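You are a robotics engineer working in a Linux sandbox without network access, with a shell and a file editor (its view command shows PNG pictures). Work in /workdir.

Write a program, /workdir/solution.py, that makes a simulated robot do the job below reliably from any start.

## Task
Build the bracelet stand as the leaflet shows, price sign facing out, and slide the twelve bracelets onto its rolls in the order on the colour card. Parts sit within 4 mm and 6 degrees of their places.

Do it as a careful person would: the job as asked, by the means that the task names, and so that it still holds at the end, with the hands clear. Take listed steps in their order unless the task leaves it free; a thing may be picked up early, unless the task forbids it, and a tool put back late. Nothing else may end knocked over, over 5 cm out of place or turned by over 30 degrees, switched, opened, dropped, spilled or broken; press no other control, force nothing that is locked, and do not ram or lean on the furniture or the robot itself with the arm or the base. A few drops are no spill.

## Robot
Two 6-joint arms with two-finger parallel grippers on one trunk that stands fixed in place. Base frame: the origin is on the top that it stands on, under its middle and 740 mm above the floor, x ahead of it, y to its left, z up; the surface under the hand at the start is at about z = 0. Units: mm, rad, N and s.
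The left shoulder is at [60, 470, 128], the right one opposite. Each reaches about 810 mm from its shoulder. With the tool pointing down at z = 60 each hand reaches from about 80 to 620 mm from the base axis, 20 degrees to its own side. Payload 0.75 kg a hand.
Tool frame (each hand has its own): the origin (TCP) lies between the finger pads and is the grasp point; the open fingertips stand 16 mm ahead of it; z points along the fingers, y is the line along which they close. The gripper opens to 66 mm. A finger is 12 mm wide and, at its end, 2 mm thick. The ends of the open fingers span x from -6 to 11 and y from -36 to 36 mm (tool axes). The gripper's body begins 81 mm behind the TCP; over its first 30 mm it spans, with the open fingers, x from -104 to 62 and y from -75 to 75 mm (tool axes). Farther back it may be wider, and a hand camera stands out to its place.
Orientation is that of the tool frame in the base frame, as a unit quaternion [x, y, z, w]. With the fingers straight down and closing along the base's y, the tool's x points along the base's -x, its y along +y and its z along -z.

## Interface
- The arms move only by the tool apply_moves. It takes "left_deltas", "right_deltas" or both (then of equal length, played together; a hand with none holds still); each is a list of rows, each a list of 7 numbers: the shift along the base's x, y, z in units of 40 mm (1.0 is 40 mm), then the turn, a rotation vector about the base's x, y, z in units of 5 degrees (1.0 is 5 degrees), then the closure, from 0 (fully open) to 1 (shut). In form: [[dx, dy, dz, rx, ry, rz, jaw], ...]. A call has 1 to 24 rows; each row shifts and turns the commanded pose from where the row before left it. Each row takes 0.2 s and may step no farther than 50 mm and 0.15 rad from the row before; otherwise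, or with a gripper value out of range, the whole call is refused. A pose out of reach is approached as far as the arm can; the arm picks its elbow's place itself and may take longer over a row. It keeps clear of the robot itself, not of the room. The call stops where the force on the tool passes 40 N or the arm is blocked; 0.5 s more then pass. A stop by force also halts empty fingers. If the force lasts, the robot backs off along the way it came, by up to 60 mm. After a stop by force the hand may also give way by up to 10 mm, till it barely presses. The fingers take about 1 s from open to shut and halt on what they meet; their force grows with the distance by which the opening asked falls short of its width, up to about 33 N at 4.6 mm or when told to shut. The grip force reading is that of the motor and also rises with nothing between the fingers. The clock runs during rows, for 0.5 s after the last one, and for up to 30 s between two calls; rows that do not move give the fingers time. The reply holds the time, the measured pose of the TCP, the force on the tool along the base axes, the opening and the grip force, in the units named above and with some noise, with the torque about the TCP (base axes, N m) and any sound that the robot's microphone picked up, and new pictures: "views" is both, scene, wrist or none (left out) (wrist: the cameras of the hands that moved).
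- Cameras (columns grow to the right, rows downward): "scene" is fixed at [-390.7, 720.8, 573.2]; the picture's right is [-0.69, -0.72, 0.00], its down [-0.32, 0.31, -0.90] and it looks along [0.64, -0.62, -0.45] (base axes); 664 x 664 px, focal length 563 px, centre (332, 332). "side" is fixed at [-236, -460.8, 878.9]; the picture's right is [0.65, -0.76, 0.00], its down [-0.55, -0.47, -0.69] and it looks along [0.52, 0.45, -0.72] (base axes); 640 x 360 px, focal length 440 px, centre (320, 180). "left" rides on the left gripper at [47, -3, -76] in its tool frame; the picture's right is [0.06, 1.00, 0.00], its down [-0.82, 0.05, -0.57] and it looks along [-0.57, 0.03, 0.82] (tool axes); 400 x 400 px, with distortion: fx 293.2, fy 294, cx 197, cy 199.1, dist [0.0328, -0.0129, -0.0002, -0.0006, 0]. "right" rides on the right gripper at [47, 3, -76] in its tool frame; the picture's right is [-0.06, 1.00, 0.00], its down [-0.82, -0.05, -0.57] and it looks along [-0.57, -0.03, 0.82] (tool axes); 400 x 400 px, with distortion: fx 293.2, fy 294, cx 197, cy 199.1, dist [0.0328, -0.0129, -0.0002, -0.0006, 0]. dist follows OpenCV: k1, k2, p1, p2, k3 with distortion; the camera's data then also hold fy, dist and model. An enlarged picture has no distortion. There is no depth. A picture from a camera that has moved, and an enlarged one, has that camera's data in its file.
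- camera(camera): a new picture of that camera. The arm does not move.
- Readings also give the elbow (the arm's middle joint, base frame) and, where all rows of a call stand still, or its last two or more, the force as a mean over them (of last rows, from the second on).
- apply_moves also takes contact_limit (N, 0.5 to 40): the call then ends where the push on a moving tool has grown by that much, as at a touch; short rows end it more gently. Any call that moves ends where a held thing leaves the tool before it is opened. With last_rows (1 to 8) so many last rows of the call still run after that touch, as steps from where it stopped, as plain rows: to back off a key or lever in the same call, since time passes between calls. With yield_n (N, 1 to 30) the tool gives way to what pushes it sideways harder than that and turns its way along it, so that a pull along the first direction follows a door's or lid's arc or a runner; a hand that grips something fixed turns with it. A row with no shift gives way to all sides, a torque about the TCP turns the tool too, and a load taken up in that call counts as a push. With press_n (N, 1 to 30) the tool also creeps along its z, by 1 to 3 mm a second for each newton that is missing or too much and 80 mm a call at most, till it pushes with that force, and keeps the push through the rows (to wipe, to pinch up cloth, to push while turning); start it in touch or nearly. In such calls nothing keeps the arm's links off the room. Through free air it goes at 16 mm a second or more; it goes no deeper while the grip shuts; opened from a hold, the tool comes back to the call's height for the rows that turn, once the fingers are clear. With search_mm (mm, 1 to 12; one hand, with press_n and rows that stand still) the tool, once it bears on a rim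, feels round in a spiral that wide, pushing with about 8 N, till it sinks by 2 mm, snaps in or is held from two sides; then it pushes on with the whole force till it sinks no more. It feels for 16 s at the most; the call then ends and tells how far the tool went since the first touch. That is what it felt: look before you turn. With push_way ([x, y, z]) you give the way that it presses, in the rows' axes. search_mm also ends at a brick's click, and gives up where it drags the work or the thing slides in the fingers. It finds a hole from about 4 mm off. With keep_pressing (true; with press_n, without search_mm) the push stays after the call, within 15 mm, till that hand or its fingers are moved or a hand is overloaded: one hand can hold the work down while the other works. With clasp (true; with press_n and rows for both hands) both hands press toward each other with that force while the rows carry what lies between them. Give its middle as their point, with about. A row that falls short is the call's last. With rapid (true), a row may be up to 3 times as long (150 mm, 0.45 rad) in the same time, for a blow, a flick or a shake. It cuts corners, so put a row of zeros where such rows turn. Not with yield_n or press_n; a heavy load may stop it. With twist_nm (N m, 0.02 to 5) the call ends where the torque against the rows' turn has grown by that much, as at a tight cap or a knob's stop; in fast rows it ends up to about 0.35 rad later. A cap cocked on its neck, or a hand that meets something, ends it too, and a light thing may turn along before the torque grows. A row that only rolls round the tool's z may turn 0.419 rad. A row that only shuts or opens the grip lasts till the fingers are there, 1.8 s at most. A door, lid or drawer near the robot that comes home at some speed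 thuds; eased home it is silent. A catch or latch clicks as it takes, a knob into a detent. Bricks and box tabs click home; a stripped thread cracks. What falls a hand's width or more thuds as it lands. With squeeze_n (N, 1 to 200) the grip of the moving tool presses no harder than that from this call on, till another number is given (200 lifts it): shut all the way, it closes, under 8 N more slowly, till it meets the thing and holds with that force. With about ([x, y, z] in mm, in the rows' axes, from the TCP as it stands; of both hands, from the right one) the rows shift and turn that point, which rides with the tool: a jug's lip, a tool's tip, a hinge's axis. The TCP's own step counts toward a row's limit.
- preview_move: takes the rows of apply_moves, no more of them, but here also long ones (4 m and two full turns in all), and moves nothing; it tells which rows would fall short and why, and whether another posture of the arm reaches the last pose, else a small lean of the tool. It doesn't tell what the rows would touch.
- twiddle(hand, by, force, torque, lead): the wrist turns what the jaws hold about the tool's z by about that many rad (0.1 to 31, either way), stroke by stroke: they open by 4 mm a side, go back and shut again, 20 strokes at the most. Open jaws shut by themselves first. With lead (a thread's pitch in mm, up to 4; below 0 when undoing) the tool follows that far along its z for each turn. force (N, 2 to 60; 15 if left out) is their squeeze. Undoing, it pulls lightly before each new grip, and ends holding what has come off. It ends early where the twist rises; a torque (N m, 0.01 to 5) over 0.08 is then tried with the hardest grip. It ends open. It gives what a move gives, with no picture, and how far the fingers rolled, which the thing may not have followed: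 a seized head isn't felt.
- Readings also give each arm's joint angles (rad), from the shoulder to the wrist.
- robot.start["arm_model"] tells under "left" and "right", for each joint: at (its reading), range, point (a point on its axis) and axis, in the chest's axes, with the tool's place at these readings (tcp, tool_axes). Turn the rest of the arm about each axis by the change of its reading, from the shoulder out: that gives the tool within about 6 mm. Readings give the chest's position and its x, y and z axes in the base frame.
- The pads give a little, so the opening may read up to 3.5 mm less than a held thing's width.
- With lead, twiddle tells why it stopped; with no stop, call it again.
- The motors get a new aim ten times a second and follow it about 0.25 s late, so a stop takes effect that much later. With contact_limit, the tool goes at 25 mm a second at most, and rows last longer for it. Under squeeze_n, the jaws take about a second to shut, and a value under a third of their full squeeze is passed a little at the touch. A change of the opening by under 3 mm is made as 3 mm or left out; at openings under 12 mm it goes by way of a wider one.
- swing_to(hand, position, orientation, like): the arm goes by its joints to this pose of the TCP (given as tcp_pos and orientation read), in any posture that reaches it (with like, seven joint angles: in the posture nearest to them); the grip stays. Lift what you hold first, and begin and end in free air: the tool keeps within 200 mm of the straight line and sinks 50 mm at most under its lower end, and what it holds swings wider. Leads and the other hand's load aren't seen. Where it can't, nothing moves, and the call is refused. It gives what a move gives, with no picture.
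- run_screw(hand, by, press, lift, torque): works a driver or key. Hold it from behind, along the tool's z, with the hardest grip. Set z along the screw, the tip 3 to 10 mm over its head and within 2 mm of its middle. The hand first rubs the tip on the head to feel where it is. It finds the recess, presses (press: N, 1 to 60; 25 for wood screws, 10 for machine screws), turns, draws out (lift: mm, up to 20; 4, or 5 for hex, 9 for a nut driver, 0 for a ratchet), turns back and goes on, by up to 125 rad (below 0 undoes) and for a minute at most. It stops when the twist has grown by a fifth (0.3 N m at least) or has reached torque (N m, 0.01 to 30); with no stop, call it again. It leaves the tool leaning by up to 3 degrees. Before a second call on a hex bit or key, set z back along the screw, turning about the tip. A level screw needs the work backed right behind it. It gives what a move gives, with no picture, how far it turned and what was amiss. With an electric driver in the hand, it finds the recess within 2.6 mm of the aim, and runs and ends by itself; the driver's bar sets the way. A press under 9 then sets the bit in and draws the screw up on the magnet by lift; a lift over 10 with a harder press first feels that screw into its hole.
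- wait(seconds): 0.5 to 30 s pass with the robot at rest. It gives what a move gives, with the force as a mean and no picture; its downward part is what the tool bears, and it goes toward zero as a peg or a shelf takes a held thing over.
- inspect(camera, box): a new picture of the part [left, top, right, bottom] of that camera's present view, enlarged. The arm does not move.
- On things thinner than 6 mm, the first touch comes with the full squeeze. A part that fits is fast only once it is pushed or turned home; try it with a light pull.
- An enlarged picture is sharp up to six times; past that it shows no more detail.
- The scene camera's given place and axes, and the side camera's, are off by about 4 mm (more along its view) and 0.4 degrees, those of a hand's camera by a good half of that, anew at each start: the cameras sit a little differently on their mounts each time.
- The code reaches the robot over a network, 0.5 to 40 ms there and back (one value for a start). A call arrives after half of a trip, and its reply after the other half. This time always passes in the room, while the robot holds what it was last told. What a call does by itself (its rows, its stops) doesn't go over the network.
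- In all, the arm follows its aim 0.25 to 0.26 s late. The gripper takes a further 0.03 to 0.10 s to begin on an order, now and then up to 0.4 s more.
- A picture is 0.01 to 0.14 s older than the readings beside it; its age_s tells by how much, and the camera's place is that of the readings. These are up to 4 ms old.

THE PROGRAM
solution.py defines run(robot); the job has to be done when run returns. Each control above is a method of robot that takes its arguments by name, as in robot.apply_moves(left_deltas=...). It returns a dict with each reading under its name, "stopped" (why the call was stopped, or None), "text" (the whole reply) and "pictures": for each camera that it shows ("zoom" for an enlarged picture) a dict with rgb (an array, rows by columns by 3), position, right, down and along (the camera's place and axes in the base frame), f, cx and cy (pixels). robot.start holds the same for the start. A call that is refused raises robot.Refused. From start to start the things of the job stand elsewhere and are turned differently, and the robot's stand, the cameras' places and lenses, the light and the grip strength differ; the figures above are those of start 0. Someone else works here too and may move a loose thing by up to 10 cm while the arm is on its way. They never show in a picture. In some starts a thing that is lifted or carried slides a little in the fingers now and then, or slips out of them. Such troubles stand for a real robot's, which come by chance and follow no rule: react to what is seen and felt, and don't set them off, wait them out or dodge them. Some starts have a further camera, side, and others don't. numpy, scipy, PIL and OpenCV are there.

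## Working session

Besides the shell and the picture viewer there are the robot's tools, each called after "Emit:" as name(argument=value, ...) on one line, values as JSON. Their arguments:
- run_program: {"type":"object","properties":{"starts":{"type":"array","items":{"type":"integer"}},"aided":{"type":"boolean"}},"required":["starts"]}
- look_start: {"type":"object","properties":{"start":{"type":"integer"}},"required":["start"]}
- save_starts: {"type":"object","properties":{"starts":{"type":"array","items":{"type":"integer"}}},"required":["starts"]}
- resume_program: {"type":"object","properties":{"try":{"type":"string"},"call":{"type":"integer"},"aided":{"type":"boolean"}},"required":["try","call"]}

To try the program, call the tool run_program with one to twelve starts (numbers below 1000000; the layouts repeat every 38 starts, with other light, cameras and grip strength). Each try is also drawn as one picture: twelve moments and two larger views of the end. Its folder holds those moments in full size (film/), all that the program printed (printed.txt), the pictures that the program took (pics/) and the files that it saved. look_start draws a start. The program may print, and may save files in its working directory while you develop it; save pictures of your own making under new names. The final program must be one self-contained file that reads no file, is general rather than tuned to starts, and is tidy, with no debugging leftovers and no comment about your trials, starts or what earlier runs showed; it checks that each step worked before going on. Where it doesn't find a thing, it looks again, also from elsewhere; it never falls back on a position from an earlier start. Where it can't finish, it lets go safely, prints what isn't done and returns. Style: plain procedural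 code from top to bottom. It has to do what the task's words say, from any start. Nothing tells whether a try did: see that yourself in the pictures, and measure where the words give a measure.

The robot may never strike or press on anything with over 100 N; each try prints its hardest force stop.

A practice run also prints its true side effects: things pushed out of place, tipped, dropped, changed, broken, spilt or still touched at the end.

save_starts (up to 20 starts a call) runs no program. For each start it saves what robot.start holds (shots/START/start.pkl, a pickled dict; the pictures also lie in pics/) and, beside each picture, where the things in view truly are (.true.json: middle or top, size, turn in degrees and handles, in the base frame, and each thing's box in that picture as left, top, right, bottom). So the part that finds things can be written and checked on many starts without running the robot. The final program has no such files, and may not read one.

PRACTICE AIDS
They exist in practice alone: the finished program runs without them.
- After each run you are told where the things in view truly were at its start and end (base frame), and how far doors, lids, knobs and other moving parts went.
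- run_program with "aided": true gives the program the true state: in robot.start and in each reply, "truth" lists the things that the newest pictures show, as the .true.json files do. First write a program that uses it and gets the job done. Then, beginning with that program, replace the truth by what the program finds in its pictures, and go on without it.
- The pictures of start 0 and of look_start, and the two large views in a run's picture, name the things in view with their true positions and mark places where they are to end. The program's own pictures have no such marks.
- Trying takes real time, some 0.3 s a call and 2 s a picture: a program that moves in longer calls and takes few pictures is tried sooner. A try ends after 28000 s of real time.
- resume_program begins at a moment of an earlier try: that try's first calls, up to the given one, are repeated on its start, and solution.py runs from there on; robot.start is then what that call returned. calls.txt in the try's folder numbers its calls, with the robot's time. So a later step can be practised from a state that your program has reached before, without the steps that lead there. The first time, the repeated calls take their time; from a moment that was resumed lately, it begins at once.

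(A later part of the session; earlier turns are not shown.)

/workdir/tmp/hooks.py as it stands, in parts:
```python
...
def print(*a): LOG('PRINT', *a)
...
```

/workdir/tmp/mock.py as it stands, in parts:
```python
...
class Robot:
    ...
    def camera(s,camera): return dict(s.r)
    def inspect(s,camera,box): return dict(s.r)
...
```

View /workdir/tmp/o.png

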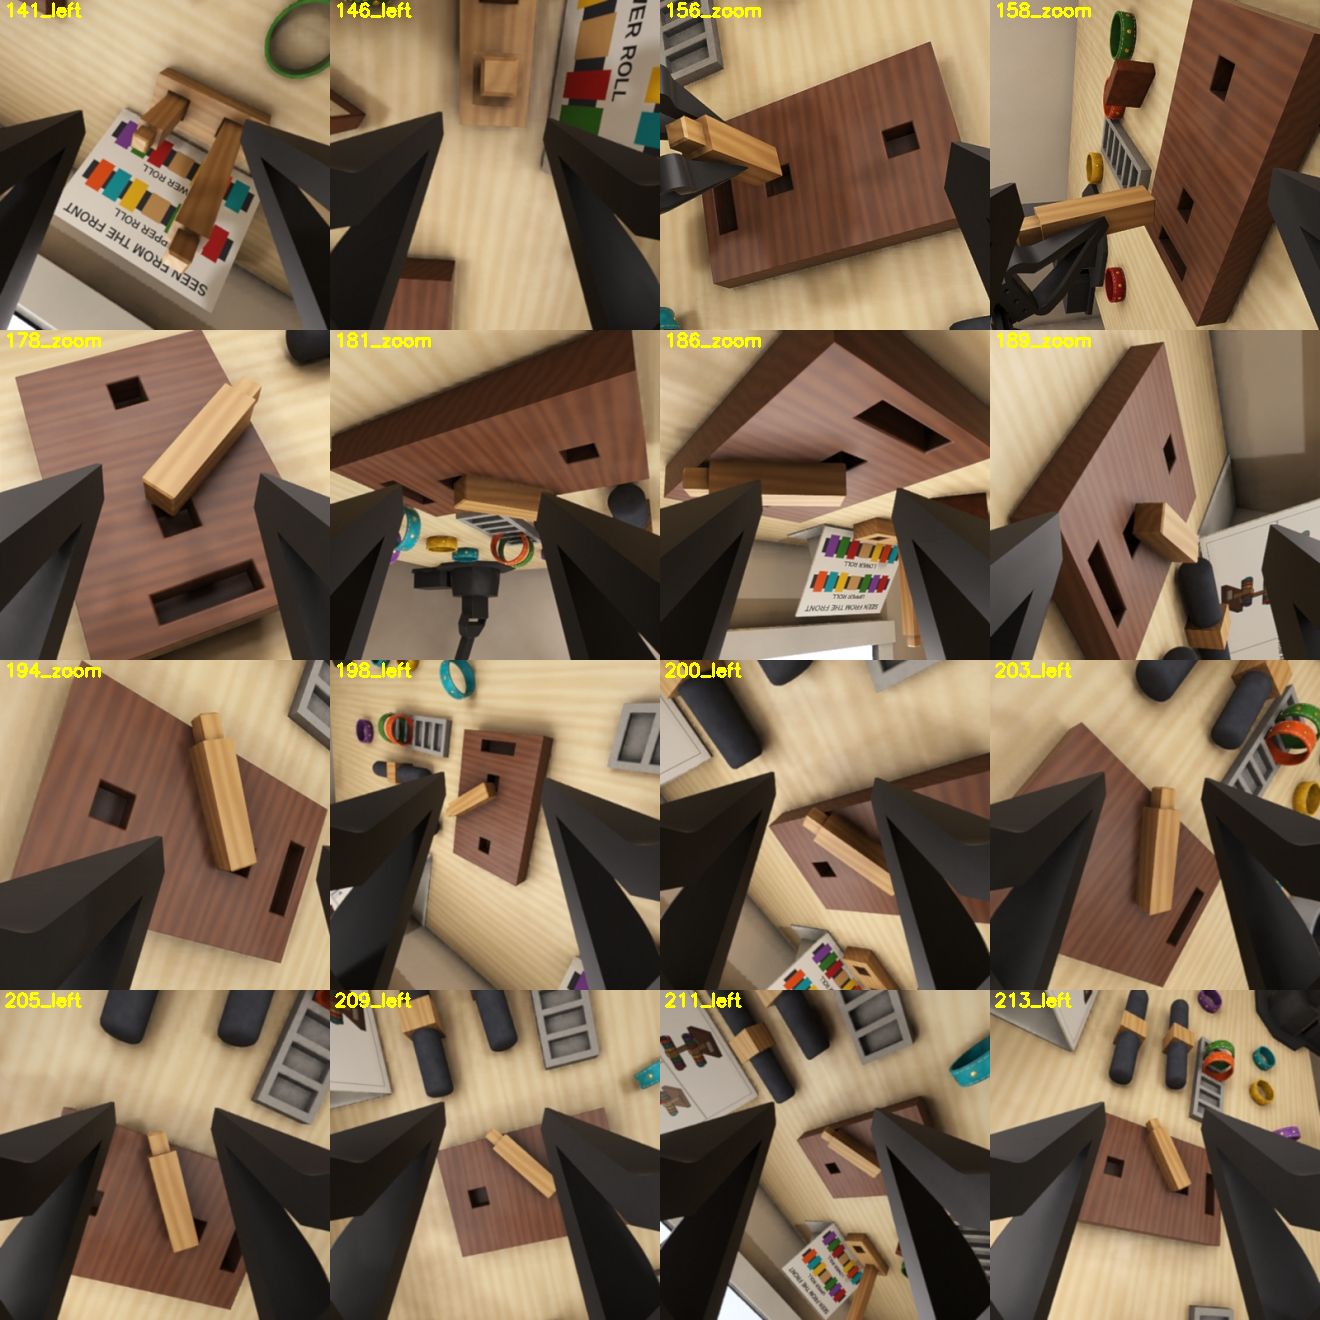

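```bash
cd /workdir; cat > tmp/fin.py <<'E'
import sys,glob,os,cv2,numpy as np
tiles=[]
for pat in sys.argv[1:]:
  for d in sorted(glob.glob('/workdir/runs/%s*'%pat)):
    fs=sorted(glob.glob(d+'/pics/*.png'),key=lambda f:int(os.path.basename(f).split('_')[0]))
    for f in fs[-2:]:
        im=cv2.resize(cv2.imread(f),(300,300),interpolation=cv2.INTER_AREA)
        cv2.putText(im,d.split('_')[-1],(4,16),0,.6,(0,255,255),2); tiles.append(im)
while len(tiles)%4: tiles.append(tiles[0]*0)
cv2.imwrite('/workdir/tmp/o.png',np.vstack([np.hstack(tiles[i:i+4]) for i in range(0,len(tiles),4)]))
E
python3 tmp/fin.py 049 050; cat src/k_build.py
```

```text
# ---------------------------------------------------------------- fitting the parts

DEPTH = 20
TENON = 17
PEGS = {'short post': np.array([11, 11, 51]), 'tall post': np.array([11, 11, 88.5]), 'sign': np.array([30, 8, 22.5])}
SOCKETS = {'short post': -35, 'tall post': 65, 'sign': -85}
CORNERS = np.array([(1, 1), (1, -1), (-1, 1), (-1, -1)])
# The stages by which a peg is worked into its socket, as cocked takes them.
DIPS = [(-3.5, 1, 2.5, 0), (-4, 1, 0.5, 0.7), (-4.5, 1, -1.5, -0.7), (-5, 1, -3, 0.9), (-5.5, 0.8, -3.5, -0.9),
        (-6.5, 0.6, -3.5, 0.9), (-8.5, 0.3, -2.5, -0.7), (-12, 0, 0, 0)]
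# Along a roll: the bracelets' places from left to right, where one is held before it goes on, and just after.
STATIONS = (-72, -50, -28, 28, 50, 72)
ENTRY = 122
ROLL_END = 78
HANG = BORE - 18
SKEW_ALLOWED = 1.6 * DEG
TURN_ALLOWED = {'short post': 8, 'tall post': 8, 'sign': 5, 'roll': 2.5, 'bracelet': 4}


def place_for(job):
    """Where a job's part belongs, and the way from there out into the open."""
    base = the('base')['pose']
    if job['kind'] in PEGS:
        return base @ frame((0, SOCKETS[job['kind']], 15 - DEPTH + PEGS[job['kind']][2])), LIFT
    seat = job['on']['part']
    if job['kind'] == 'roll':
        top = apply(seat['pose'], [(PEGS[seat['kind']][2] - TENON + 21) * Z])[0]
        return frame(top - base[:3, 3]) @ base, LIFT
    centre = seat['pose'][:3, 3] + job['station'] * base[:3, 0]
    return frame(centre - base[:3, 3]) @ base, (np.sign(job['station']) * ENTRY - job['station']) * base[:3, 0]


def misplacement(thing, job):
    """By how many mm and degrees a thing is off its place."""
    place, _ = place_for(job)
    if thing['kind'] == 'bracelet':
        offset = apply(inv(place), [thing['pose'][:3, 3] + HANG * Z])[0]
        return norm(offset * (1, 1, 0.3)), np.arccos(min(1, abs(thing['pose'][:3, 0] @ place[:3, 0]))) / DEG
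    steps = difference(place @ SYMMETRY[thing['kind']], thing['pose'])
    return norm(steps[0, :3]), norm(steps[:, 3:], axis=1).min() / DEG


def true_up(job):
    """Draws a fitted part toward its place, for its joint has less play than the pictures have doubt."""
    if 'on' in job:
        true_up(job['on'])
    set_pose(job['part'], frame(0.6 * (place_for(job)[0] - job['part']['pose'])[:3, 3]) @ job['part']['pose'])


def check_hold(thing, before, place, carry):
    """Starts afresh if a thing is found to have turned far in the hand, or so that the hand has no room at its place."""
    cost = effort(thing['hand'], tool_for(thing, place[None]), thing['width'], carry, all_but(thing), leeway=2)
    if norm(difference(before, thing['pose'])[3:]) > 8 * DEG or cost[0] == np.inf:
        LOG('   slid in hand', difference(before, thing['pose']) / np.repeat([1, DEG], 3), cost)
        raise Setback('the %s has slid in the hand' % name_of(thing))


def lower(thing, goal, slack, speed=3):
    """Moves a held thing to a pose, and checks that nothing holds it up."""
    move(thing['hand'], tool_for(thing, goal), speed=speed)
    LOG('   lower', difference(goal, thing['pose']) / np.repeat([1, DEG], 3), READINGS[thing['hand'] + '_ft_force'])
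    if thing['pose'][2, 3] - goal[2, 3] > slack:
        ease(thing['hand'])
        raise Setback('the %s does not go in' % name_of(thing))


def cocked(place, half, corner, height, share=1, inward=2.5, wiggle=0):
    """The pose of a peg that leans, by a share, so that one corner of its foot leads. That corner is
    a height above the socket's rim and moved inward from the socket's corner; wiggle twists the foot by some mm."""
    lean = np.arctan(1.4 / half[:2]) * corner * share
    tip = np.r_[corner, -1] * half
    return (place @ frame(tip + np.r_[-inward * corner, DEPTH + height], (-lean[1], lean[0], 0)) @ frame(-tip)
            @ turn(Z, wiggle / half[0]))


def set_peg(thing, job):
    """Dips one corner of a post or the sign into its socket, wiggles it into the socket's corner and rights it."""
    hand, half, place = thing['hand'], PEGS[thing['kind']], easiest(thing, *place_for(job))
    leaning = tool_for(thing, np.array([cocked(place, half, corner, 0) for corner in CORNERS]))
    costs = effort(hand, leaning, thing['width'], 25 * Z, all_but(thing), leeway=1).clip(max=99) - joint_room(inverse(hand, leaning))
    corner = CORNERS[np.argmin(costs + 2 * (np.arange(4) != RANDOM.integers(4)) * (job['tries'] > 1))]

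    def tool_at(*stage):
        return tool_for(thing, cocked(place, half, corner, *stage))

    travel(hand, inverse(hand, tool_at(22)))
    before, stand = thing['pose'], [the('base')] + framework()
    label_in_view = thing['kind'] == 'sign' and (inv(thing['grip']) @ thing['eye'])[1, 3] < -45
    in_own_view = label_in_view and job['tries'] % 3 and sight_held(thing, stand, 2.5, 5)
    if not in_own_view and not measure(other(hand), [thing]):
        raise Setback('the %s does not show in the hand' % name_of(thing))
    check_hold(thing, before, place, LIFT)
    move(hand, tool_at(11), speed=6)
    WAY_OUT[hand] = frame(15 * Z) @ tool_pose(hand)
    settle(hand, tool_at(3), -Z, 1.5)
    move(hand, *[tool_at(*stage) for stage in DIPS], speed=2.5, in_touch=True)
    LOG('   dip', difference(place, thing['pose']) / np.repeat([1, DEG], 3), READINGS[hand + '_ft_force'])
    if thing['pose'][2, 3] - place[2, 3] > DEPTH - 3.5:
        raise Setback('the %s does not go in' % name_of(thing))
    WAY_OUT[hand] = tool_for(thing, frame(LIFT) @ place)
    for height, slack in ((6, 7), (1, 6)):
        lower(thing, frame(height * Z) @ place, slack)
    if in_own_view and not (sight_held(thing, stand, 2) and misplacement(thing, job)[0] < 6):
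        raise Setback('the %s does not show in its socket' % name_of(thing))
    LOG('   before release', misplacement(thing, job))
    let_go(thing)
    thing['pose'] = place
    return measure(hand, [thing])


def set_roll(roll, job):
    """Lowers a roll onto the tenon of its post."""
    hand, post = roll['hand'], job['on']['part']
    way_round = inv(place_for(job)[0]) @ easiest(roll, *place_for(job))
    travel(hand, inverse(hand, tool_for(roll, frame((TENON + 22) * Z) @ place_for(job)[0] @ way_round)))
    before = roll['pose']
    if not measure(other(hand), [post, roll]):
        raise Setback('the roll and its post do not show')
    place = place_for(job)[0] @ way_round
    check_hold(roll, before, place, LIFT)
    move(hand, tool_for(roll, frame((TENON + 11) * Z) @ place), speed=6)
    WAY_OUT[hand] = tool_for(roll, frame(LIFT) @ place)
    settle(hand, tool_for(roll, frame((TENON + 5) * Z) @ place), -Z, 1.2)
    for height, slack in ((TENON, 12), (TENON - 4, 9), (TENON - 8, 6.5), (4, 7), (0.5, 6)):
        lower(roll, frame(height * Z) @ place, slack)
    let_go(roll)
    roll['pose'] = place
    return measure(hand, [post, roll])


def skew(roll):
    """The angle by which a roll's heading differs from the base's."""
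    return (place_of(roll['pose'])[2] - place_of(the('base')['pose'])[2] + np.pi / 2) % np.pi - np.pi / 2


def thread(ring, job):
    """Slides a bracelet along its roll without touching it, and hangs it at its place."""
    hand, roll, station = ring['hand'], job['on']['part'], abs(job['station'])
    stand = [roll, the('base')] + [thing for thing in framework() if thing['kind'] in PEGS]
    place, carry = place_for(job)
    place, outward = easiest(ring, place, carry), unit(carry)

    def on_roll(along, height=0):
        swing = motion_about(roll['pose'][:3, 3], np.r_[np.zeros(5), skew(roll)])
        return swing @ frame((along - station) * outward + height * Z) @ place

    def slide(start, end):
        for along in np.linspace(start, end, int((start - end) / 15) + 2)[1:]:
            move(hand, tool_for(ring, on_roll(along)), speed=6)
            LOG('   slid', along, difference(on_roll(along), ring['pose'])[:3])
            if norm(difference(on_roll(along), ring['pose'])[:3]) > HANG:
                raise Setback('the %s does not go onto the roll' % name_of(ring))

    def sight(*spreads):
        shown = sight_held(ring, stand, *spreads)
        check_hold(ring, on_roll(ENTRY), place, carry)
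        return shown

    def check_roll():
        roll['lost'] = not measure(other(hand), [roll])
        LOG('   skew', skew(roll) / DEG)
        if roll['lost']:
            raise Setback('the roll does not show on its post')
        true_up(job['on'])

    travel(hand, inverse(hand, tool_for(ring, on_roll(ENTRY))))
    if job['tries'] > 1 or job['station'] == STATIONS[-1]:
        check_roll()
    if not sight(5) and not measure(other(hand), [ring]):
        raise Setback('the %s does not show in the hand' % name_of(ring))
    check_hold(ring, on_roll(ENTRY), place, carry)
    move(hand, tool_for(ring, on_roll(ENTRY - 4)), speed=8)
    WAY_OUT[hand] = tool_for(ring, on_roll(ENTRY))
    settle(hand, tool_for(ring, on_roll(ENTRY - 10)), -outward, 3)
    slide(ENTRY - 10, ROLL_END)
    sight(2, 5)
    for _ in range(3):
        if abs(skew(roll)) > SKEW_ALLOWED:
            aside = -np.sign(skew(roll)) * HANG * np.cross(Z, outward)
            for _ in range(2):
                move(hand, tool_for(ring, frame((ROLL_END - station) * outward + aside) @ place), speed=2)
            move(hand, tool_for(ring, frame(-0.8 * aside) @ ring['pose']), speed=3)
            check_roll()
            WAY_OUT[hand] = tool_for(ring, on_roll(ENTRY))
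            sight(2, 5)
    if station < max(STATIONS):
        slide(ROLL_END, station + 8)
        sight(2, 5)
    for _ in range(5):
        move(hand, tool_for(ring, on_roll(station, 3 - HANG)), speed=3)
        LOG('   hung', difference(on_roll(station), ring['pose'])[:3])
        if abs(difference(on_roll(station), ring['pose'])[:3] @ outward) < 0.8:
            break
    let_go(ring)
    ring.update(pose=on_roll(station, -HANG), on=roll)
    return measure(hand, [ring])


def landings(thing, job):
    """Where on the stand a part may have come to rest."""
    place, carry = place_for(job)
    if norm((thing['pose'] - place)[:2, 3]) > norm(carry) + 40:
        return []
    if thing['kind'] == 'bracelet':
        return [frame(unit(carry) * step - HANG * Z) @ place for step in np.arange(0, 92 - abs(job['station']), 8)]
    return [place]


def both_reach(thing):
    return all(best_grasp(hand, thing, LIFT, thing['pose'], LIFT, -0.5)[1] for hand in HANDS)


def fetch(job):
    """Takes the job's part, or the handier of two alike, so that it can be brought to its place.

    Where no grasp serves for that, the part is moved to a spot where one does, or where both hands can get at it.
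    """
    place, carry = place_for(job)
    parts = [thing for thing in THINGS if (thing['kind'], thing['colour']) == (job['kind'], job['colour']) and not thing['fitted']]
    if not parts:
        return take_stock([], [(job['kind'], job['colour'])])
    _, hand, thing, _ = best_plan([job['part']] if 'part' in job else parts, LIFT, place, carry)
    job['part'] = thing
    on_stand = misplacement(thing, job)[0] < norm(carry) - 20
    if not on_stand:
        locate(thing, hand)
    lift = carry + HANG * Z if on_stand else LIFT
    for leeway in (0, min(job['round'], 1)):
        _, hand, _, option = best_plan([thing], lift, place, carry, leeway)
        if option:
            return take(hand, thing, option, lift)
    one_sided = not both_reach(thing)
    shift(thing, lift, lambda leeway: best_plan([thing], LIFT, place, carry, leeway)[3]
          or one_sided and leeway > -1 and both_reach(thing))


def advance(job):
    """Does what comes next for a job. Tells whether the pictures show its part in its place."""
    thing = job.get('part')
    if thing and thing['lost']:
        search(thing, landings(thing, job))
        if misplacement(thing, job)[0] < 15:
            thing['lost'] = True
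            thing['lost'] = not measure(free_hand(thing['pose'][:3, 3]), [thing])
            if thing['lost']:
                return False
    if not (thing and thing['hand']):
        if thing:
            off, turned = misplacement(thing, job)
            leeway = 0.3 * np.clip(job['tries'] - 1, 0, 4)
            LOG('   off by %.1f mm %.1f deg' % (off, turned))
            thing['fitted'] = off < 2.5 + leeway and turned < TURN_ALLOWED[thing['kind']] + leeway
            if thing['fitted']:
                if thing['kind'] != 'bracelet':
                    true_up(job)
                return True
        fetch(job)
    elif easiest(thing, *place_for(job)) is None or job['tries'] >= job['regripped'] + 3:
        job['regripped'] = job['tries']
        shift(thing, LIFT, lambda leeway: best_plan([thing], LIFT, *place_for(job), leeway)[3])
    else:
        job['tries'] += 1
        thing['lost'] = not {'roll': set_roll, 'bracelet': thread}.get(job['kind'], set_peg)(thing, job)
    return False


def plan_jobs(colours):
    """The steps of the leaflet. The bracelets go on from the middle outward, on each side in turn."""
    jobs = []
    for level, kind in enumerate(('short post', 'tall post')):
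        post = {'kind': kind}
        roll = {'kind': 'roll', 'on': post}
        jobs += [post, roll] + [{'kind': 'bracelet', 'colour': colours[6 * level + k], 'on': roll, 'station': STATIONS[k]}
                                for k in (2, 3, 1, 4, 0, 5)]
    jobs.append({'kind': 'sign'})
    for job in jobs:
        job.update(colour=job.get('colour'), tries=0, regripped=0)
    return jobs
```

View /workdir/tmp/o.png

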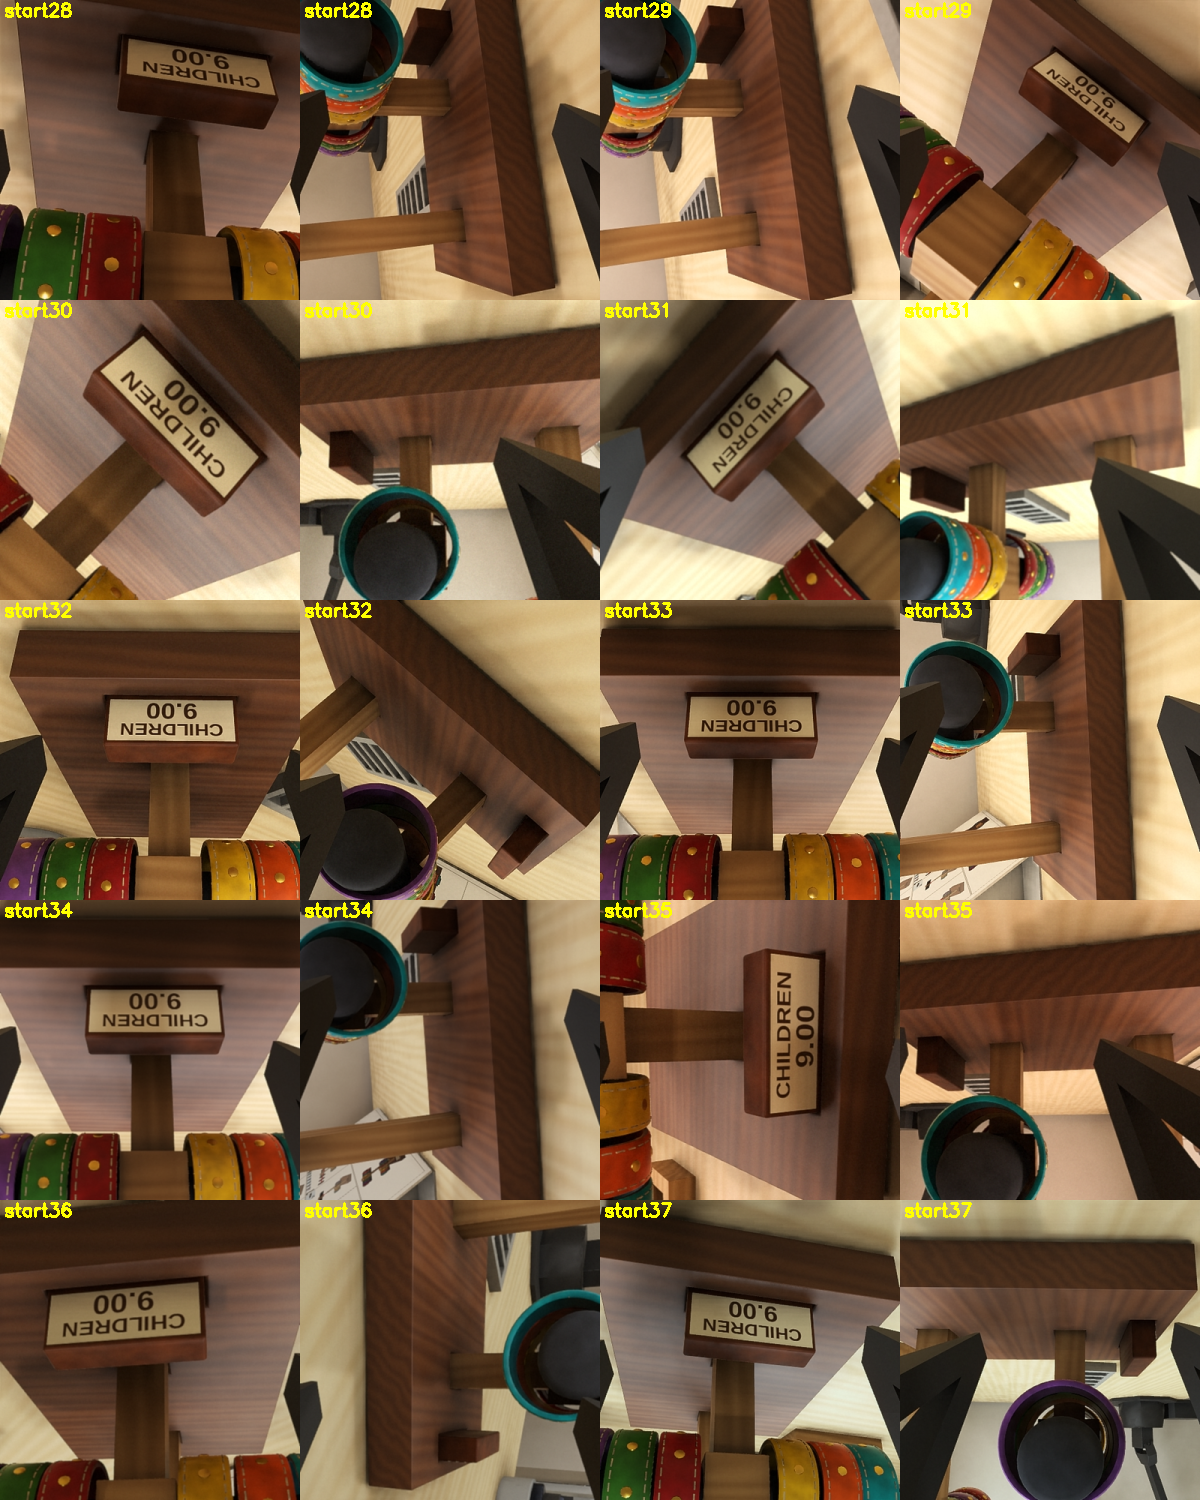

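```bash
cd /workdir; cat > solution.py <<'E'
import cv2, numpy as np
def run(robot):
    print(robot.start['text'][:900])
    r = robot.camera(camera='left')
    cv2.imwrite('l.png', r['pictures']['left']['rgb'][..., ::-1])
    r = robot.camera(camera='scene')
    for t in r.get('truth', []):
        if 'post' in str(t)[:60]: print(t)
    r = robot.inspect(camera='scene', box=[270, 240, 380, 350])
    cv2.imwrite('z.png', r['pictures']['zoom']['rgb'][..., ::-1])
E
sed -n 131,147p runs/050_start34/calls.txt | tr '\n' ';'
```

```text
131 291.4 s apply_moves;132 295.5 s apply_moves;133 297.6 s apply_moves;134 299.4 s apply_moves;135 301.1 s apply_moves;136 302.8 s apply_moves;137 304.5 s apply_moves;138 306.2 s apply_moves;139 311.6 s apply_moves;140 316.9 s apply_moves;141 320.4 s apply_moves;142 321.7 s apply_moves;143 323.2 s apply_moves;144 324.0 s apply_moves;145 326.0 s apply_moves;146 329.5 s apply_moves;147 329.5 s inspect;
```

Emit:
resume_program(try="050_start34", call=141, aided=true)

```text
start 34: the program ran to its end; ended at 320 s after 3 calls; force stops 0; side effects: stand post short is still touched; picture: runs/051_start34/film.png
truly, at the start (base frame, mm): weighted stand base middle [400.0, 109.0, 15.0], turned -90.0 degrees; short oak post middle [529.0, 340.0, 57.0], turned -88.0 degrees; velvet roll middle [392.0, -156.0, 21.0], turned -87.0 degrees; studded bracelet middle [526.0, 227.0, 10.0], turned 148.0 degrees; studded bracelet middle [352.0, 416.0, 10.0], turned 150.0 degrees; studded bracelet middle [203.0, 488.0, 10.0], turned 13.0 degrees; studded bracelet middle [101.0, 38.0, 10.0], turned -135.0 degrees; studded bracelet middle [305.0, -165.0, 32.0], turned -93.0 degrees; studded bracelet middle [318.0, -343.0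, 10.0], turned 61.0 degrees; tall oak post middle [527.0, 404.0, 95.0], turned -88.0 degrees; velvet roll middle [480.0, -123.0, 21.0], turned -91.0 degrees; studded bracelet middle [104.0, 284.0, 10.0], turned -81.0 degrees; studded bracelet middle [419.0, -20.0, 10.0], turned 6.0 degrees; studded bracelet middle [432.0, 414.0, 10.0], turned 40.0 degrees; studded bracelet middle [168.0, -154.0, 10.0], turned -30.0 degrees; studded bracelet middle [154.0, -260.0, 10.0], turned -151.0 degrees
truly, at the end (base frame, mm): weighted stand base middle [400.0, 109.0, 15.0], turned -90.0 degrees; short oak post middle [363.0, 113.0, 81.0], turned 179.0 degrees; velvet roll middle [392.0, -156.0, 21.0], turned -87.0 degrees; studded bracelet middle [223.0, 14.0, 28.0], turned 106.0 degrees; studded bracelet middle [352.0, 416.0, 10.0], turned 150.0 degrees; studded bracelet middle [203.0, 488.0, 10.0], turned 13.0 degrees; studded bracelet middle [101.0, 38.0, 10.0], turned -135.0 degrees; studded bracelet middle [305.0, -165.0, 32.0], turned -93.0 degrees; studded bracelet middle [318.0, -343.0, 10.0], turned 61.0 degrees; tall oak post middle [528.0, 404.0, 95.0], turned -86.0 degrees; velvet roll middle [480.0, -123.0, 21.0], turned -91.0 degrees; studded bracelet middle [104.0, 284.0, 10.0], turned -81.0 degrees; studded bracelet middle [137.0, -49.0, 29.0], turned -74.0 degrees; studded bracelet middle [432.0, 414.0, 10.0], turned 40.0 degrees; studded bracelet middle [168.0, -154.0, 10.0], turned -30.0 degrees; studded bracelet middle [154.0, -260.0, 10.0], turned -151.0 degrees
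clock: 320.4
left_tcp_pos: [356.2, 118.9, 60.1]
left_orientation: [0.986, 0.004, 0.164, 0.016]
left_ft_force: [0.1, -0.1, 23.1]
left_ft_torque: [0.39, -0.17, 0.03]
left_finger_gap: 20.9
left_gripper_force: 30.2
left_joint angles: [0.979, 0.326, 0.0, 1.747, -0.333, 0.881, -1.967]
left_elbow: [144.9, 342.8, 393.0]
right_tcp_pos: [283.7, -467.8, 301.0]
right_orientation: [-0.009, 0.998, 0.015, -0.068]
right_ft_force: [0.6, -0.5, 0.6]
right_ft_torque: [0.01, -0.02, 0.01]
right_finger_gap: 65.8
right_gripper_force: 0.1
right_joint angles: [-0.014, -0.332, 0.0, 1.676, 0.028, 1.936, -0.026]
right_elbow: [19.1, -468.8, 430.9]
left joints allow a turn about the tool's z of: [1.047, -4.887]
chest position: [-0.1, 0.0, 128.2]
chest axes: [[1.0, 0.0, 0.0003], [0.0, 1.0, 0.0001], [-0.0003, -0.0001, 1.0]]
head pan, tilt: [0.155, 1.065]
{'name': 'short oak post', 'centre': [363.0, 113.0, 81.0], 'size': [22.0, 22.0, 102.0], 'yaw': 179.0, 'tilt': 0, 'foot_top_z': [30.0, 132.0]}
{'name': 'tall oak post', 'centre': [528.0, 404.0, 95.0], 'size': [22.0, 22.0, 177.0], 'yaw': -86.0, 'tilt': 0, 'foot_top_z': [6.0, 183.0]}
```

```bash
cd /workdir; cp tmp/final_049.py solution.py; cat src/i_watch.py; grep -h "dip\|lower" runs/048_start304/out.txt | head -12
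```

```text
# ---------------------------------------------------------------- keeping track of things

ON_TABLE = (10, 10, 1, 0.5, 0.5, 5)
LEAST_PAINT = {'holder': 0, 'sign': 0.25, 'bracelet': 0.3}
# What tells a thing's sides apart: the turns that leave its outline as it is, points on its mark and beside
# it, the way they face, and the logarithm of their ratio of brightness from which on the mark counts as seen.
MARKS = {'sign': (np.array([np.eye(4), *turn(np.eye(3), np.pi)]),
                  [(x, -8, z) for x in range(-24, 25, 4) for z in range(3, 20, 3)],
                  [(x, -8, -z) for x in range(-24, 25, 4) for z in range(6, 20, 3)], -Y, 0.52),
         'roll': (turn(X, np.arange(4) * 90 * DEG), [(x, y, -21) for x in (-4, 0, 4) for y in (-4, 0, 4)],
                  [(x, y, -21) for x in (-4, 0, 4) for y in (-14, 14)], -Z, -0.35)}


def the(kind):
    for thing in THINGS:
        if thing['kind'] == kind:
            return thing
    raise Setback('the %s was not found' % kind)


def framework():
    """The posts and rolls that have been fitted."""
    return [thing for thing in THINGS if thing['fitted'] and thing['kind'] != 'bracelet']


def name_of(thing):
    return ' '.join(filter(None, (thing['colour'], thing['kind'])))


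def points_in(thing):
    spots = paint_spots(thing['kind'], thing['colour'])
    return apply(thing['pose'], np.vstack([cloud for name, cloud in spots.items() if name != 'bare']))


def set_pose(thing, pose):
    for part in THINGS:
        if part['on'] is thing or part['fitted'] and thing['kind'] == 'base':
            part['pose'] = pose @ inv(thing['pose']) @ part['pose']
    thing['pose'] = pose
    if thing['hand']:
        thing['grip'] = inv(tool_pose(thing['hand'])) @ pose


def painted_pose(thing, pictures, axes, spread):
    """The pose at which a thing covers its paint best; it may be off by a spread along and about some axes."""
    spots = paint_spots(thing['kind'], thing['colour'])
    layers = [{name: evidence(picture, name, [near for near in all_but(thing) if name in paints_of(near)]) for name in spots}
              for picture in pictures]
    spread, step = np.array(spread), np.zeros(6)
    for narrowing in (1, 0.3):
        steps = step + RANDOM.normal(0, narrowing * spread, (1500, 6))
        poses = axes @ frame(steps[:, :3], steps[:, 3:]) @ inv(axes) @ thing['pose']
        best = np.argmax(paint_scores(poses, spots, pictures, layers).mean(0) - 0.01 * norm(steps / spread, axis=1))
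        step = steps[best]
    return poses[best]


def between_pads(thing, pose):
    """Whether a held thing would still be at both fingers, were it at a pose."""
    pads = [[(2.5, side * thing['width'] / 2, z) for z in (-8, 0, 8, 15)] for side in (-1, 1)]
    return distance_to(dict(thing, pose=pose), apply(tool_pose(thing['hand']), pads)).min(1).max() < 10


def refit(thing, pictures, spread, guesses=()):
    """Corrects a thing's pose if the pictures show its edges and its paint near it, or near one of the guesses."""
    best, others = (0, None, None), all_but(thing)
    for guess in guesses or [thing['pose']]:
        motion, share, doubt = align([dict(thing, pose=guess)], pictures, spread, others)
        points, values = points_in(dict(thing, pose=motion @ guess)), [0]
        for picture in pictures:
            own = np.max([paint(picture, name) for name in paints_of(thing)], 0)
            values += list(pixel_values(own, project(picture, points)[0])[in_sight(picture, points, others)])
        LOG('   refit', name_of(thing), difference(thing['pose'], motion @ guess) / np.repeat([1, DEG], 3), 'share %.2f paint %.2f doubt %.2f' % (share, np.mean(values), doubt))
        needed = 0 if thing['hand'] and share > 0.9 else LEAST_PAINT.get(thing['kind'], 0.45) * (1 if share < 0.8 else 0.4)
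        LOG('   off the pads') if share > 0.6 and thing['hand'] and not between_pads(thing, motion @ guess) else 0
        if share > 0.6 and np.mean(values) >= needed and (not thing['hand'] or between_pads(thing, motion @ guess)):
            score = share + 0.3 * np.mean(values) + 0.04 * (guess is thing['pose'])
            best = max(best, (score, motion @ guess, doubt), key=lambda fit: fit[0])
    if best[1] is not None:
        set_pose(thing, best[1])
        thing['doubt'] = best[2]
    return best[1] is not None


def refit_held(thing, pictures):
    """Refits a thing that may have slid between the pads. A post is too slim to show its heading, but lies flat on them."""
    slid = painted_pose(thing, pictures, tool_pose(thing['hand']), (20, 2, 20, 0.02, 0.25, 0.02))
    shown = refit(thing, pictures, (6, 6, 6, 5, 5, 4), [thing['pose'], slid])
    if 'post' in thing['kind']:
        closing = np.arctan2(thing['grip'][1, 1], thing['grip'][1, 0])
        set_pose(thing, thing['pose'] @ turn(Z, (closing + np.pi / 4) % (np.pi / 2) - np.pi / 4))
    return shown


def steady(picture, things):
    """The picture with its camera's pose corrected so that it shows the things where they are known to be."""
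    fits = []
    for reach in (3, 2, 8, 5, 12):
        fits.append(align(things, [picture], np.minimum(reach * np.repeat([1, 0.35], 3), (12, 12, 12, 1.5, 1.5, 4)), all_but(*things)))
        if fits[-1][1] > 0.89:
            break
    motion, share, doubt = max(fits, key=lambda fit: fit[1])
    LOG('   camera', difference(things[0]['pose'], motion @ things[0]['pose']) / np.repeat([1, DEG], 3), 'share %.2f doubt %.2f' % (share, doubt), len(fits))
    if share < 0.62:
        SHOW(picture, 'unsteady')
        return None
    return dict(picture, pose=inv(motion) @ picture['pose'], doubt=doubt + 5 * max(0.84 - share, 0))


def sight_held(thing, landmarks, *spreads):
    """Measures a held thing against landmarks with the hand's own camera. Tells whether both show well."""
    hand = thing['hand']
    picture = steady(look(hand), landmarks)
    if picture is None or picture['doubt'] > 1.5:
        return False
    set_pose(thing, picture['pose'] @ inv(thing['eye']) @ thing['grip'])
    thing['eye'] = inv(tool_pose(hand)) @ picture['pose']
    in_view = in_sight(picture, points_in(thing), all_but(thing)).mean() > 0.15
    shown = in_view and any(refit(thing, [picture], np.full(6, spread)) for spread in spreads)
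    SHOW(picture, 'held' if shown else 'not held')
    return shown and picture['doubt'] < 1


def mark_votes(thing, pictures):
    """For each side that could bear a thing's mark: above 0 if the pictures show it there, below 0 if they show none."""
    turns, mark, beside, facing, contrast = MARKS[thing['kind']]
    votes = np.zeros(len(turns))
    for k, pose in enumerate(thing['pose'] @ turns):
        for picture in pictures:
            points = [apply(pose, cloud) for cloud in (mark, beside)]
            seen = [in_sight(picture, cloud, all_but(thing)) for cloud in points]
            if unit(picture['pose'][:3, 3] - pose[:3, 3]) @ pose[:3, :3] @ facing > 0.25 and min(map(np.mean, seen)) > 0.4:
                light = [np.percentile(pixel_values(picture['rgb'][..., 1], project(picture, cloud[shown])[0]), 30) + 5
                         for cloud, shown in zip(points, seen)]
                votes[k] += np.clip(np.log(light[0] / light[1]) / contrast - 1, -1, 1)
    LOG('   votes', votes)
    return votes


def orient(thing, votes):
    """Turns a thing's pose so that its mark is on the likeliest side."""
    poses = thing['pose'] @ MARKS[thing['kind']][0]
    set_pose(thing, poses[np.argmax(votes + 0.03 * poses[:, 2, 2])])


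def view_things(hand, groups, distances, pitches, unlike=()):
    """Takes a hand's camera to where it sees most of each group of points; a group comes with the thing it lies in."""
    if not held_by(hand) and gap(hand) < 30:
        set_jaw(hand, 66)
    target = np.mean([points.mean(0) for points, _ in groups], 0)
    q, cameras = viewpoints(hand, target, distances, pitches)
    cost = 0.06 * norm((q - joints(hand)) * (2, 2, 2, 1, 1, 0.7), axis=1) + norm(cameras[:, :3, 3] - target, axis=1) / 1500
    for picture in unlike:
        alike = unit(cameras[:, :3, 3] - target) @ unit(picture['pose'][:3, 3] - target)
        cost += np.interp(alike, (0.3, 0.8, 0.95), (0, 0.75, 3))
    view, ranked = view_from(hand, np.eye(4)), []
    for k in np.argsort(cost)[:150]:
        if len(ranked) < 4 or cost[k] < sorted(ranked)[3][0]:
            seen = [in_sight(dict(view, pose=cameras[k]), points, all_but(thing)).mean() for points, thing in groups]
            ranked.append((cost[k] + 1.5 * (1 - min(seen)) + 0.5 * (1 - np.mean(seen)), k))
    for _, k in sorted(ranked)[:4]:
        path = route(hand, q[k])
        if path is not None:
            return follow(hand, path)
    raise Setback('the %s hand finds no place to look from' % hand)


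def free_hand(point):
    """The empty hand that is nearer to a point; the other one makes room."""
    hand = min(HANDS, key=lambda hand: norm(SHOULDER[hand] - point) + 1000 * (held_by(hand) is not None))
    go_home(other(hand))
    return hand


def examine(thing):
    """Refits, from two sides, a thing that may have come to rest askew or end for end."""
    hand, pictures = free_hand(thing['pose'][:3, 3]), []
    for pitches in ((35, 50), (55, 70)):
        view_things(hand, [(points_in(thing), thing)], (230, 290), pitches, pictures)
        pictures.append(look(hand))
    guesses = [thing['pose'], painted_pose(thing, pictures, frame(thing['pose'][:3, 3]), (12, 12, 12, 0.25, 0.25, 0.1))]
    ends = turn(X, np.array([0, np.pi] if 'post' in thing['kind'] else [0]))
    refit(thing, pictures[-1:], (4, 4, 4, 4, 4, 4), [guess @ end for guess in guesses for end in ends])
    SHOW(pictures[0], 'examine')
    SHOW(pictures[1], 'examine')


def search(thing, guesses=()):
    """Finds a thing that has moved: at the guessed poses, around where it was, or anywhere on the table."""
    print('Looking for the', name_of(thing))
    around, pictures = thing['pose'][:3, 3] * (1, 1, 0) + RANDOM.normal(0, 45, (40, 3)) * (1, 1, 0) + 35 * Z, []
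    hand = free_hand(around.mean(0))
    for attempt in range(5):
        if attempt < 3:
            view_things(hand, [(around, thing)], (300, 360), (50, 65, 80), pictures)
            pictures.append(look(hand))
        else:
            pictures += survey(SURVEYS[attempt - 3])
        SHOW(pictures[-1], 'search')
        if len(guesses) and attempt < 2 and refit(thing, pictures[-1:], (5, 5, 5, 2, 2, 4), guesses):
            break
        if thing['kind'] == 'base':
            poses = [picture['pose'] @ picture['base'][0] for picture in pictures[-14:] if sight_base(picture)[1] > 0.05]
            pose = on_table(place_of(poses[0]), RESTS['base'][0]) if poses else None
        else:
            pose = find(thing['kind'], pictures, thing['colour'], all_but(thing))
        if pose is not None:
            set_pose(thing, pose)
            if thing['kind'] in PUT_DOWN:
                examine(thing)
            break
    else:
        raise Setback('the %s is nowhere to be seen' % name_of(thing))
    thing['lost'] = False


def locate(thing, hand):
    """Looks afresh at a loose thing and at what lies around it, from more sides if it has a mark to be found."""
    go_home(other(hand))
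    pictures, votes = [], np.zeros(4)
    while len(pictures) < (3 if thing['kind'] in MARKS else 1) and votes.max() <= 0 and (votes < 0).sum() < 3:
        view_things(hand, [(points_in(thing), thing)], (230, 290), (40, 55) if thing['kind'] in MARKS else (55, 70, 82), pictures)
        picture = look(hand)
        pictures.append(picture)
        for near in all_but(thing) if len(pictures) == 1 else ():
            if near['kind'] in LOOSE and not near['fitted'] and distance_to(near, thing['pose'][None, :3, 3]) < 120:
                if in_sight(picture, points_in(near), all_but(near)).mean() > 0.6 and not refit(near, [picture], ON_TABLE):
                    pose = find(near['kind'], [picture], near['colour'], all_but(near))
                    near['pose'] = near['pose'] if pose is None else pose
        if not refit(thing, [picture], ON_TABLE):
            SHOW(picture, 'missed')
            thing['lost'] = True
            raise Setback('the %s is not where it was' % name_of(thing))
        SHOW(picture, 'locate')
        votes += mark_votes(thing, [picture]) if thing['kind'] in MARKS else 0
    if thing['kind'] in MARKS:
        orient(thing, votes)


def measure(hand, things):
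    """Measures things on or over the base from two sides or more. Tells whether the pictures show them all."""
    base, taken, pictures, shown = the('base'), [], [], False
    landmarks = [base] + (framework() if things[-1]['kind'] == 'bracelet' else [])
    groups = [(points_in(thing), thing) for thing in things]
    groups.append((apply(base['pose'], RANDOM.uniform(-1, 1, (30, 3)) * (70, 105, 0) + 16 * Z), None))
    while len(taken) < 5 and not (shown and things[-1]['doubt'] < 0.5):
        view_things(hand, groups, (220, 280, 360), (20, 32, 45, 58), taken)
        taken.append(look(hand, np.vstack([points for points, _ in groups])))
        picture = steady(taken[-1], landmarks)
        if picture and picture['doubt'] < 0.6 + 0.2 * len(taken):
            pictures.append(picture)
            shown = len(pictures) > 1 and all([refit_held(thing, pictures) if thing['hand']
                                               else refit(thing, pictures, (2, 2, 3, 1.5, 1.5, 3)) for thing in things])
    go_home(hand)
    if len(pictures) < 2:
        base['lost'] = True
        raise Setback('the base is not where it was')
    if shown and things[-1]['kind'] in MARKS:
        orient(things[-1], mark_votes(things[-1], pictures) + (0.85, 0, 0, 0))
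    SHOW(pictures[0], 'measure')
    SHOW(pictures[-1], 'measure')
    return shown
[160]    dip [-1.36  0.34  7.18  0.31  0.23  0.04] [-2.5, 1.8, -2.4]
[161]    lower [-1.12  0.22 -0.7   0.14  0.18  0.08] [-3.1, 3.6, -0.9]
[162]    lower [-0.74  0.01  1.51 -0.11 -0.19  0.07] [-3.5, 3.6, -0.4]
[285]    lower [ 1.14 -0.61  0.11 -0.13 -0.18 -0.11] [2.4, -2.3, -1.4]
[286]    lower [-0.06  0.99 -0.42  0.11  0.06 -0.11] [0.7, -0.9, -1.1]
[287]    lower [-0.26  0.2   0.37  0.2  -0.02  0.33] [-0.6, 0.2, -2.2]
[288]    lower [-0.4  -0.02 -0.38 -0.25 -0.14 -0.08] [-0.1, 0.3, -2.3]
[289]    lower [-0.01  0.09  0.09  0.12  0.22 -0.08] [-2.9, 1.2, -2.6]
[532]    dip [ 1.29  1.61  8.11 -0.15 -0.44  0.09] [0.0, 4.2, -2.1]
[533]    lower [0.46 0.31 0.29 0.1  0.   0.17] [0.9, -0.4, -0.6]
[534]    lower [ 0.05  0.01  2.11 -0.13 -0.19 -0.18] [2.4, 0.1, 2.8]
[573]    lower [ 0.21 -0.22 -0.36 -0.05  0.03 -0.02] [-3.2, -4.8, -4.2]
```

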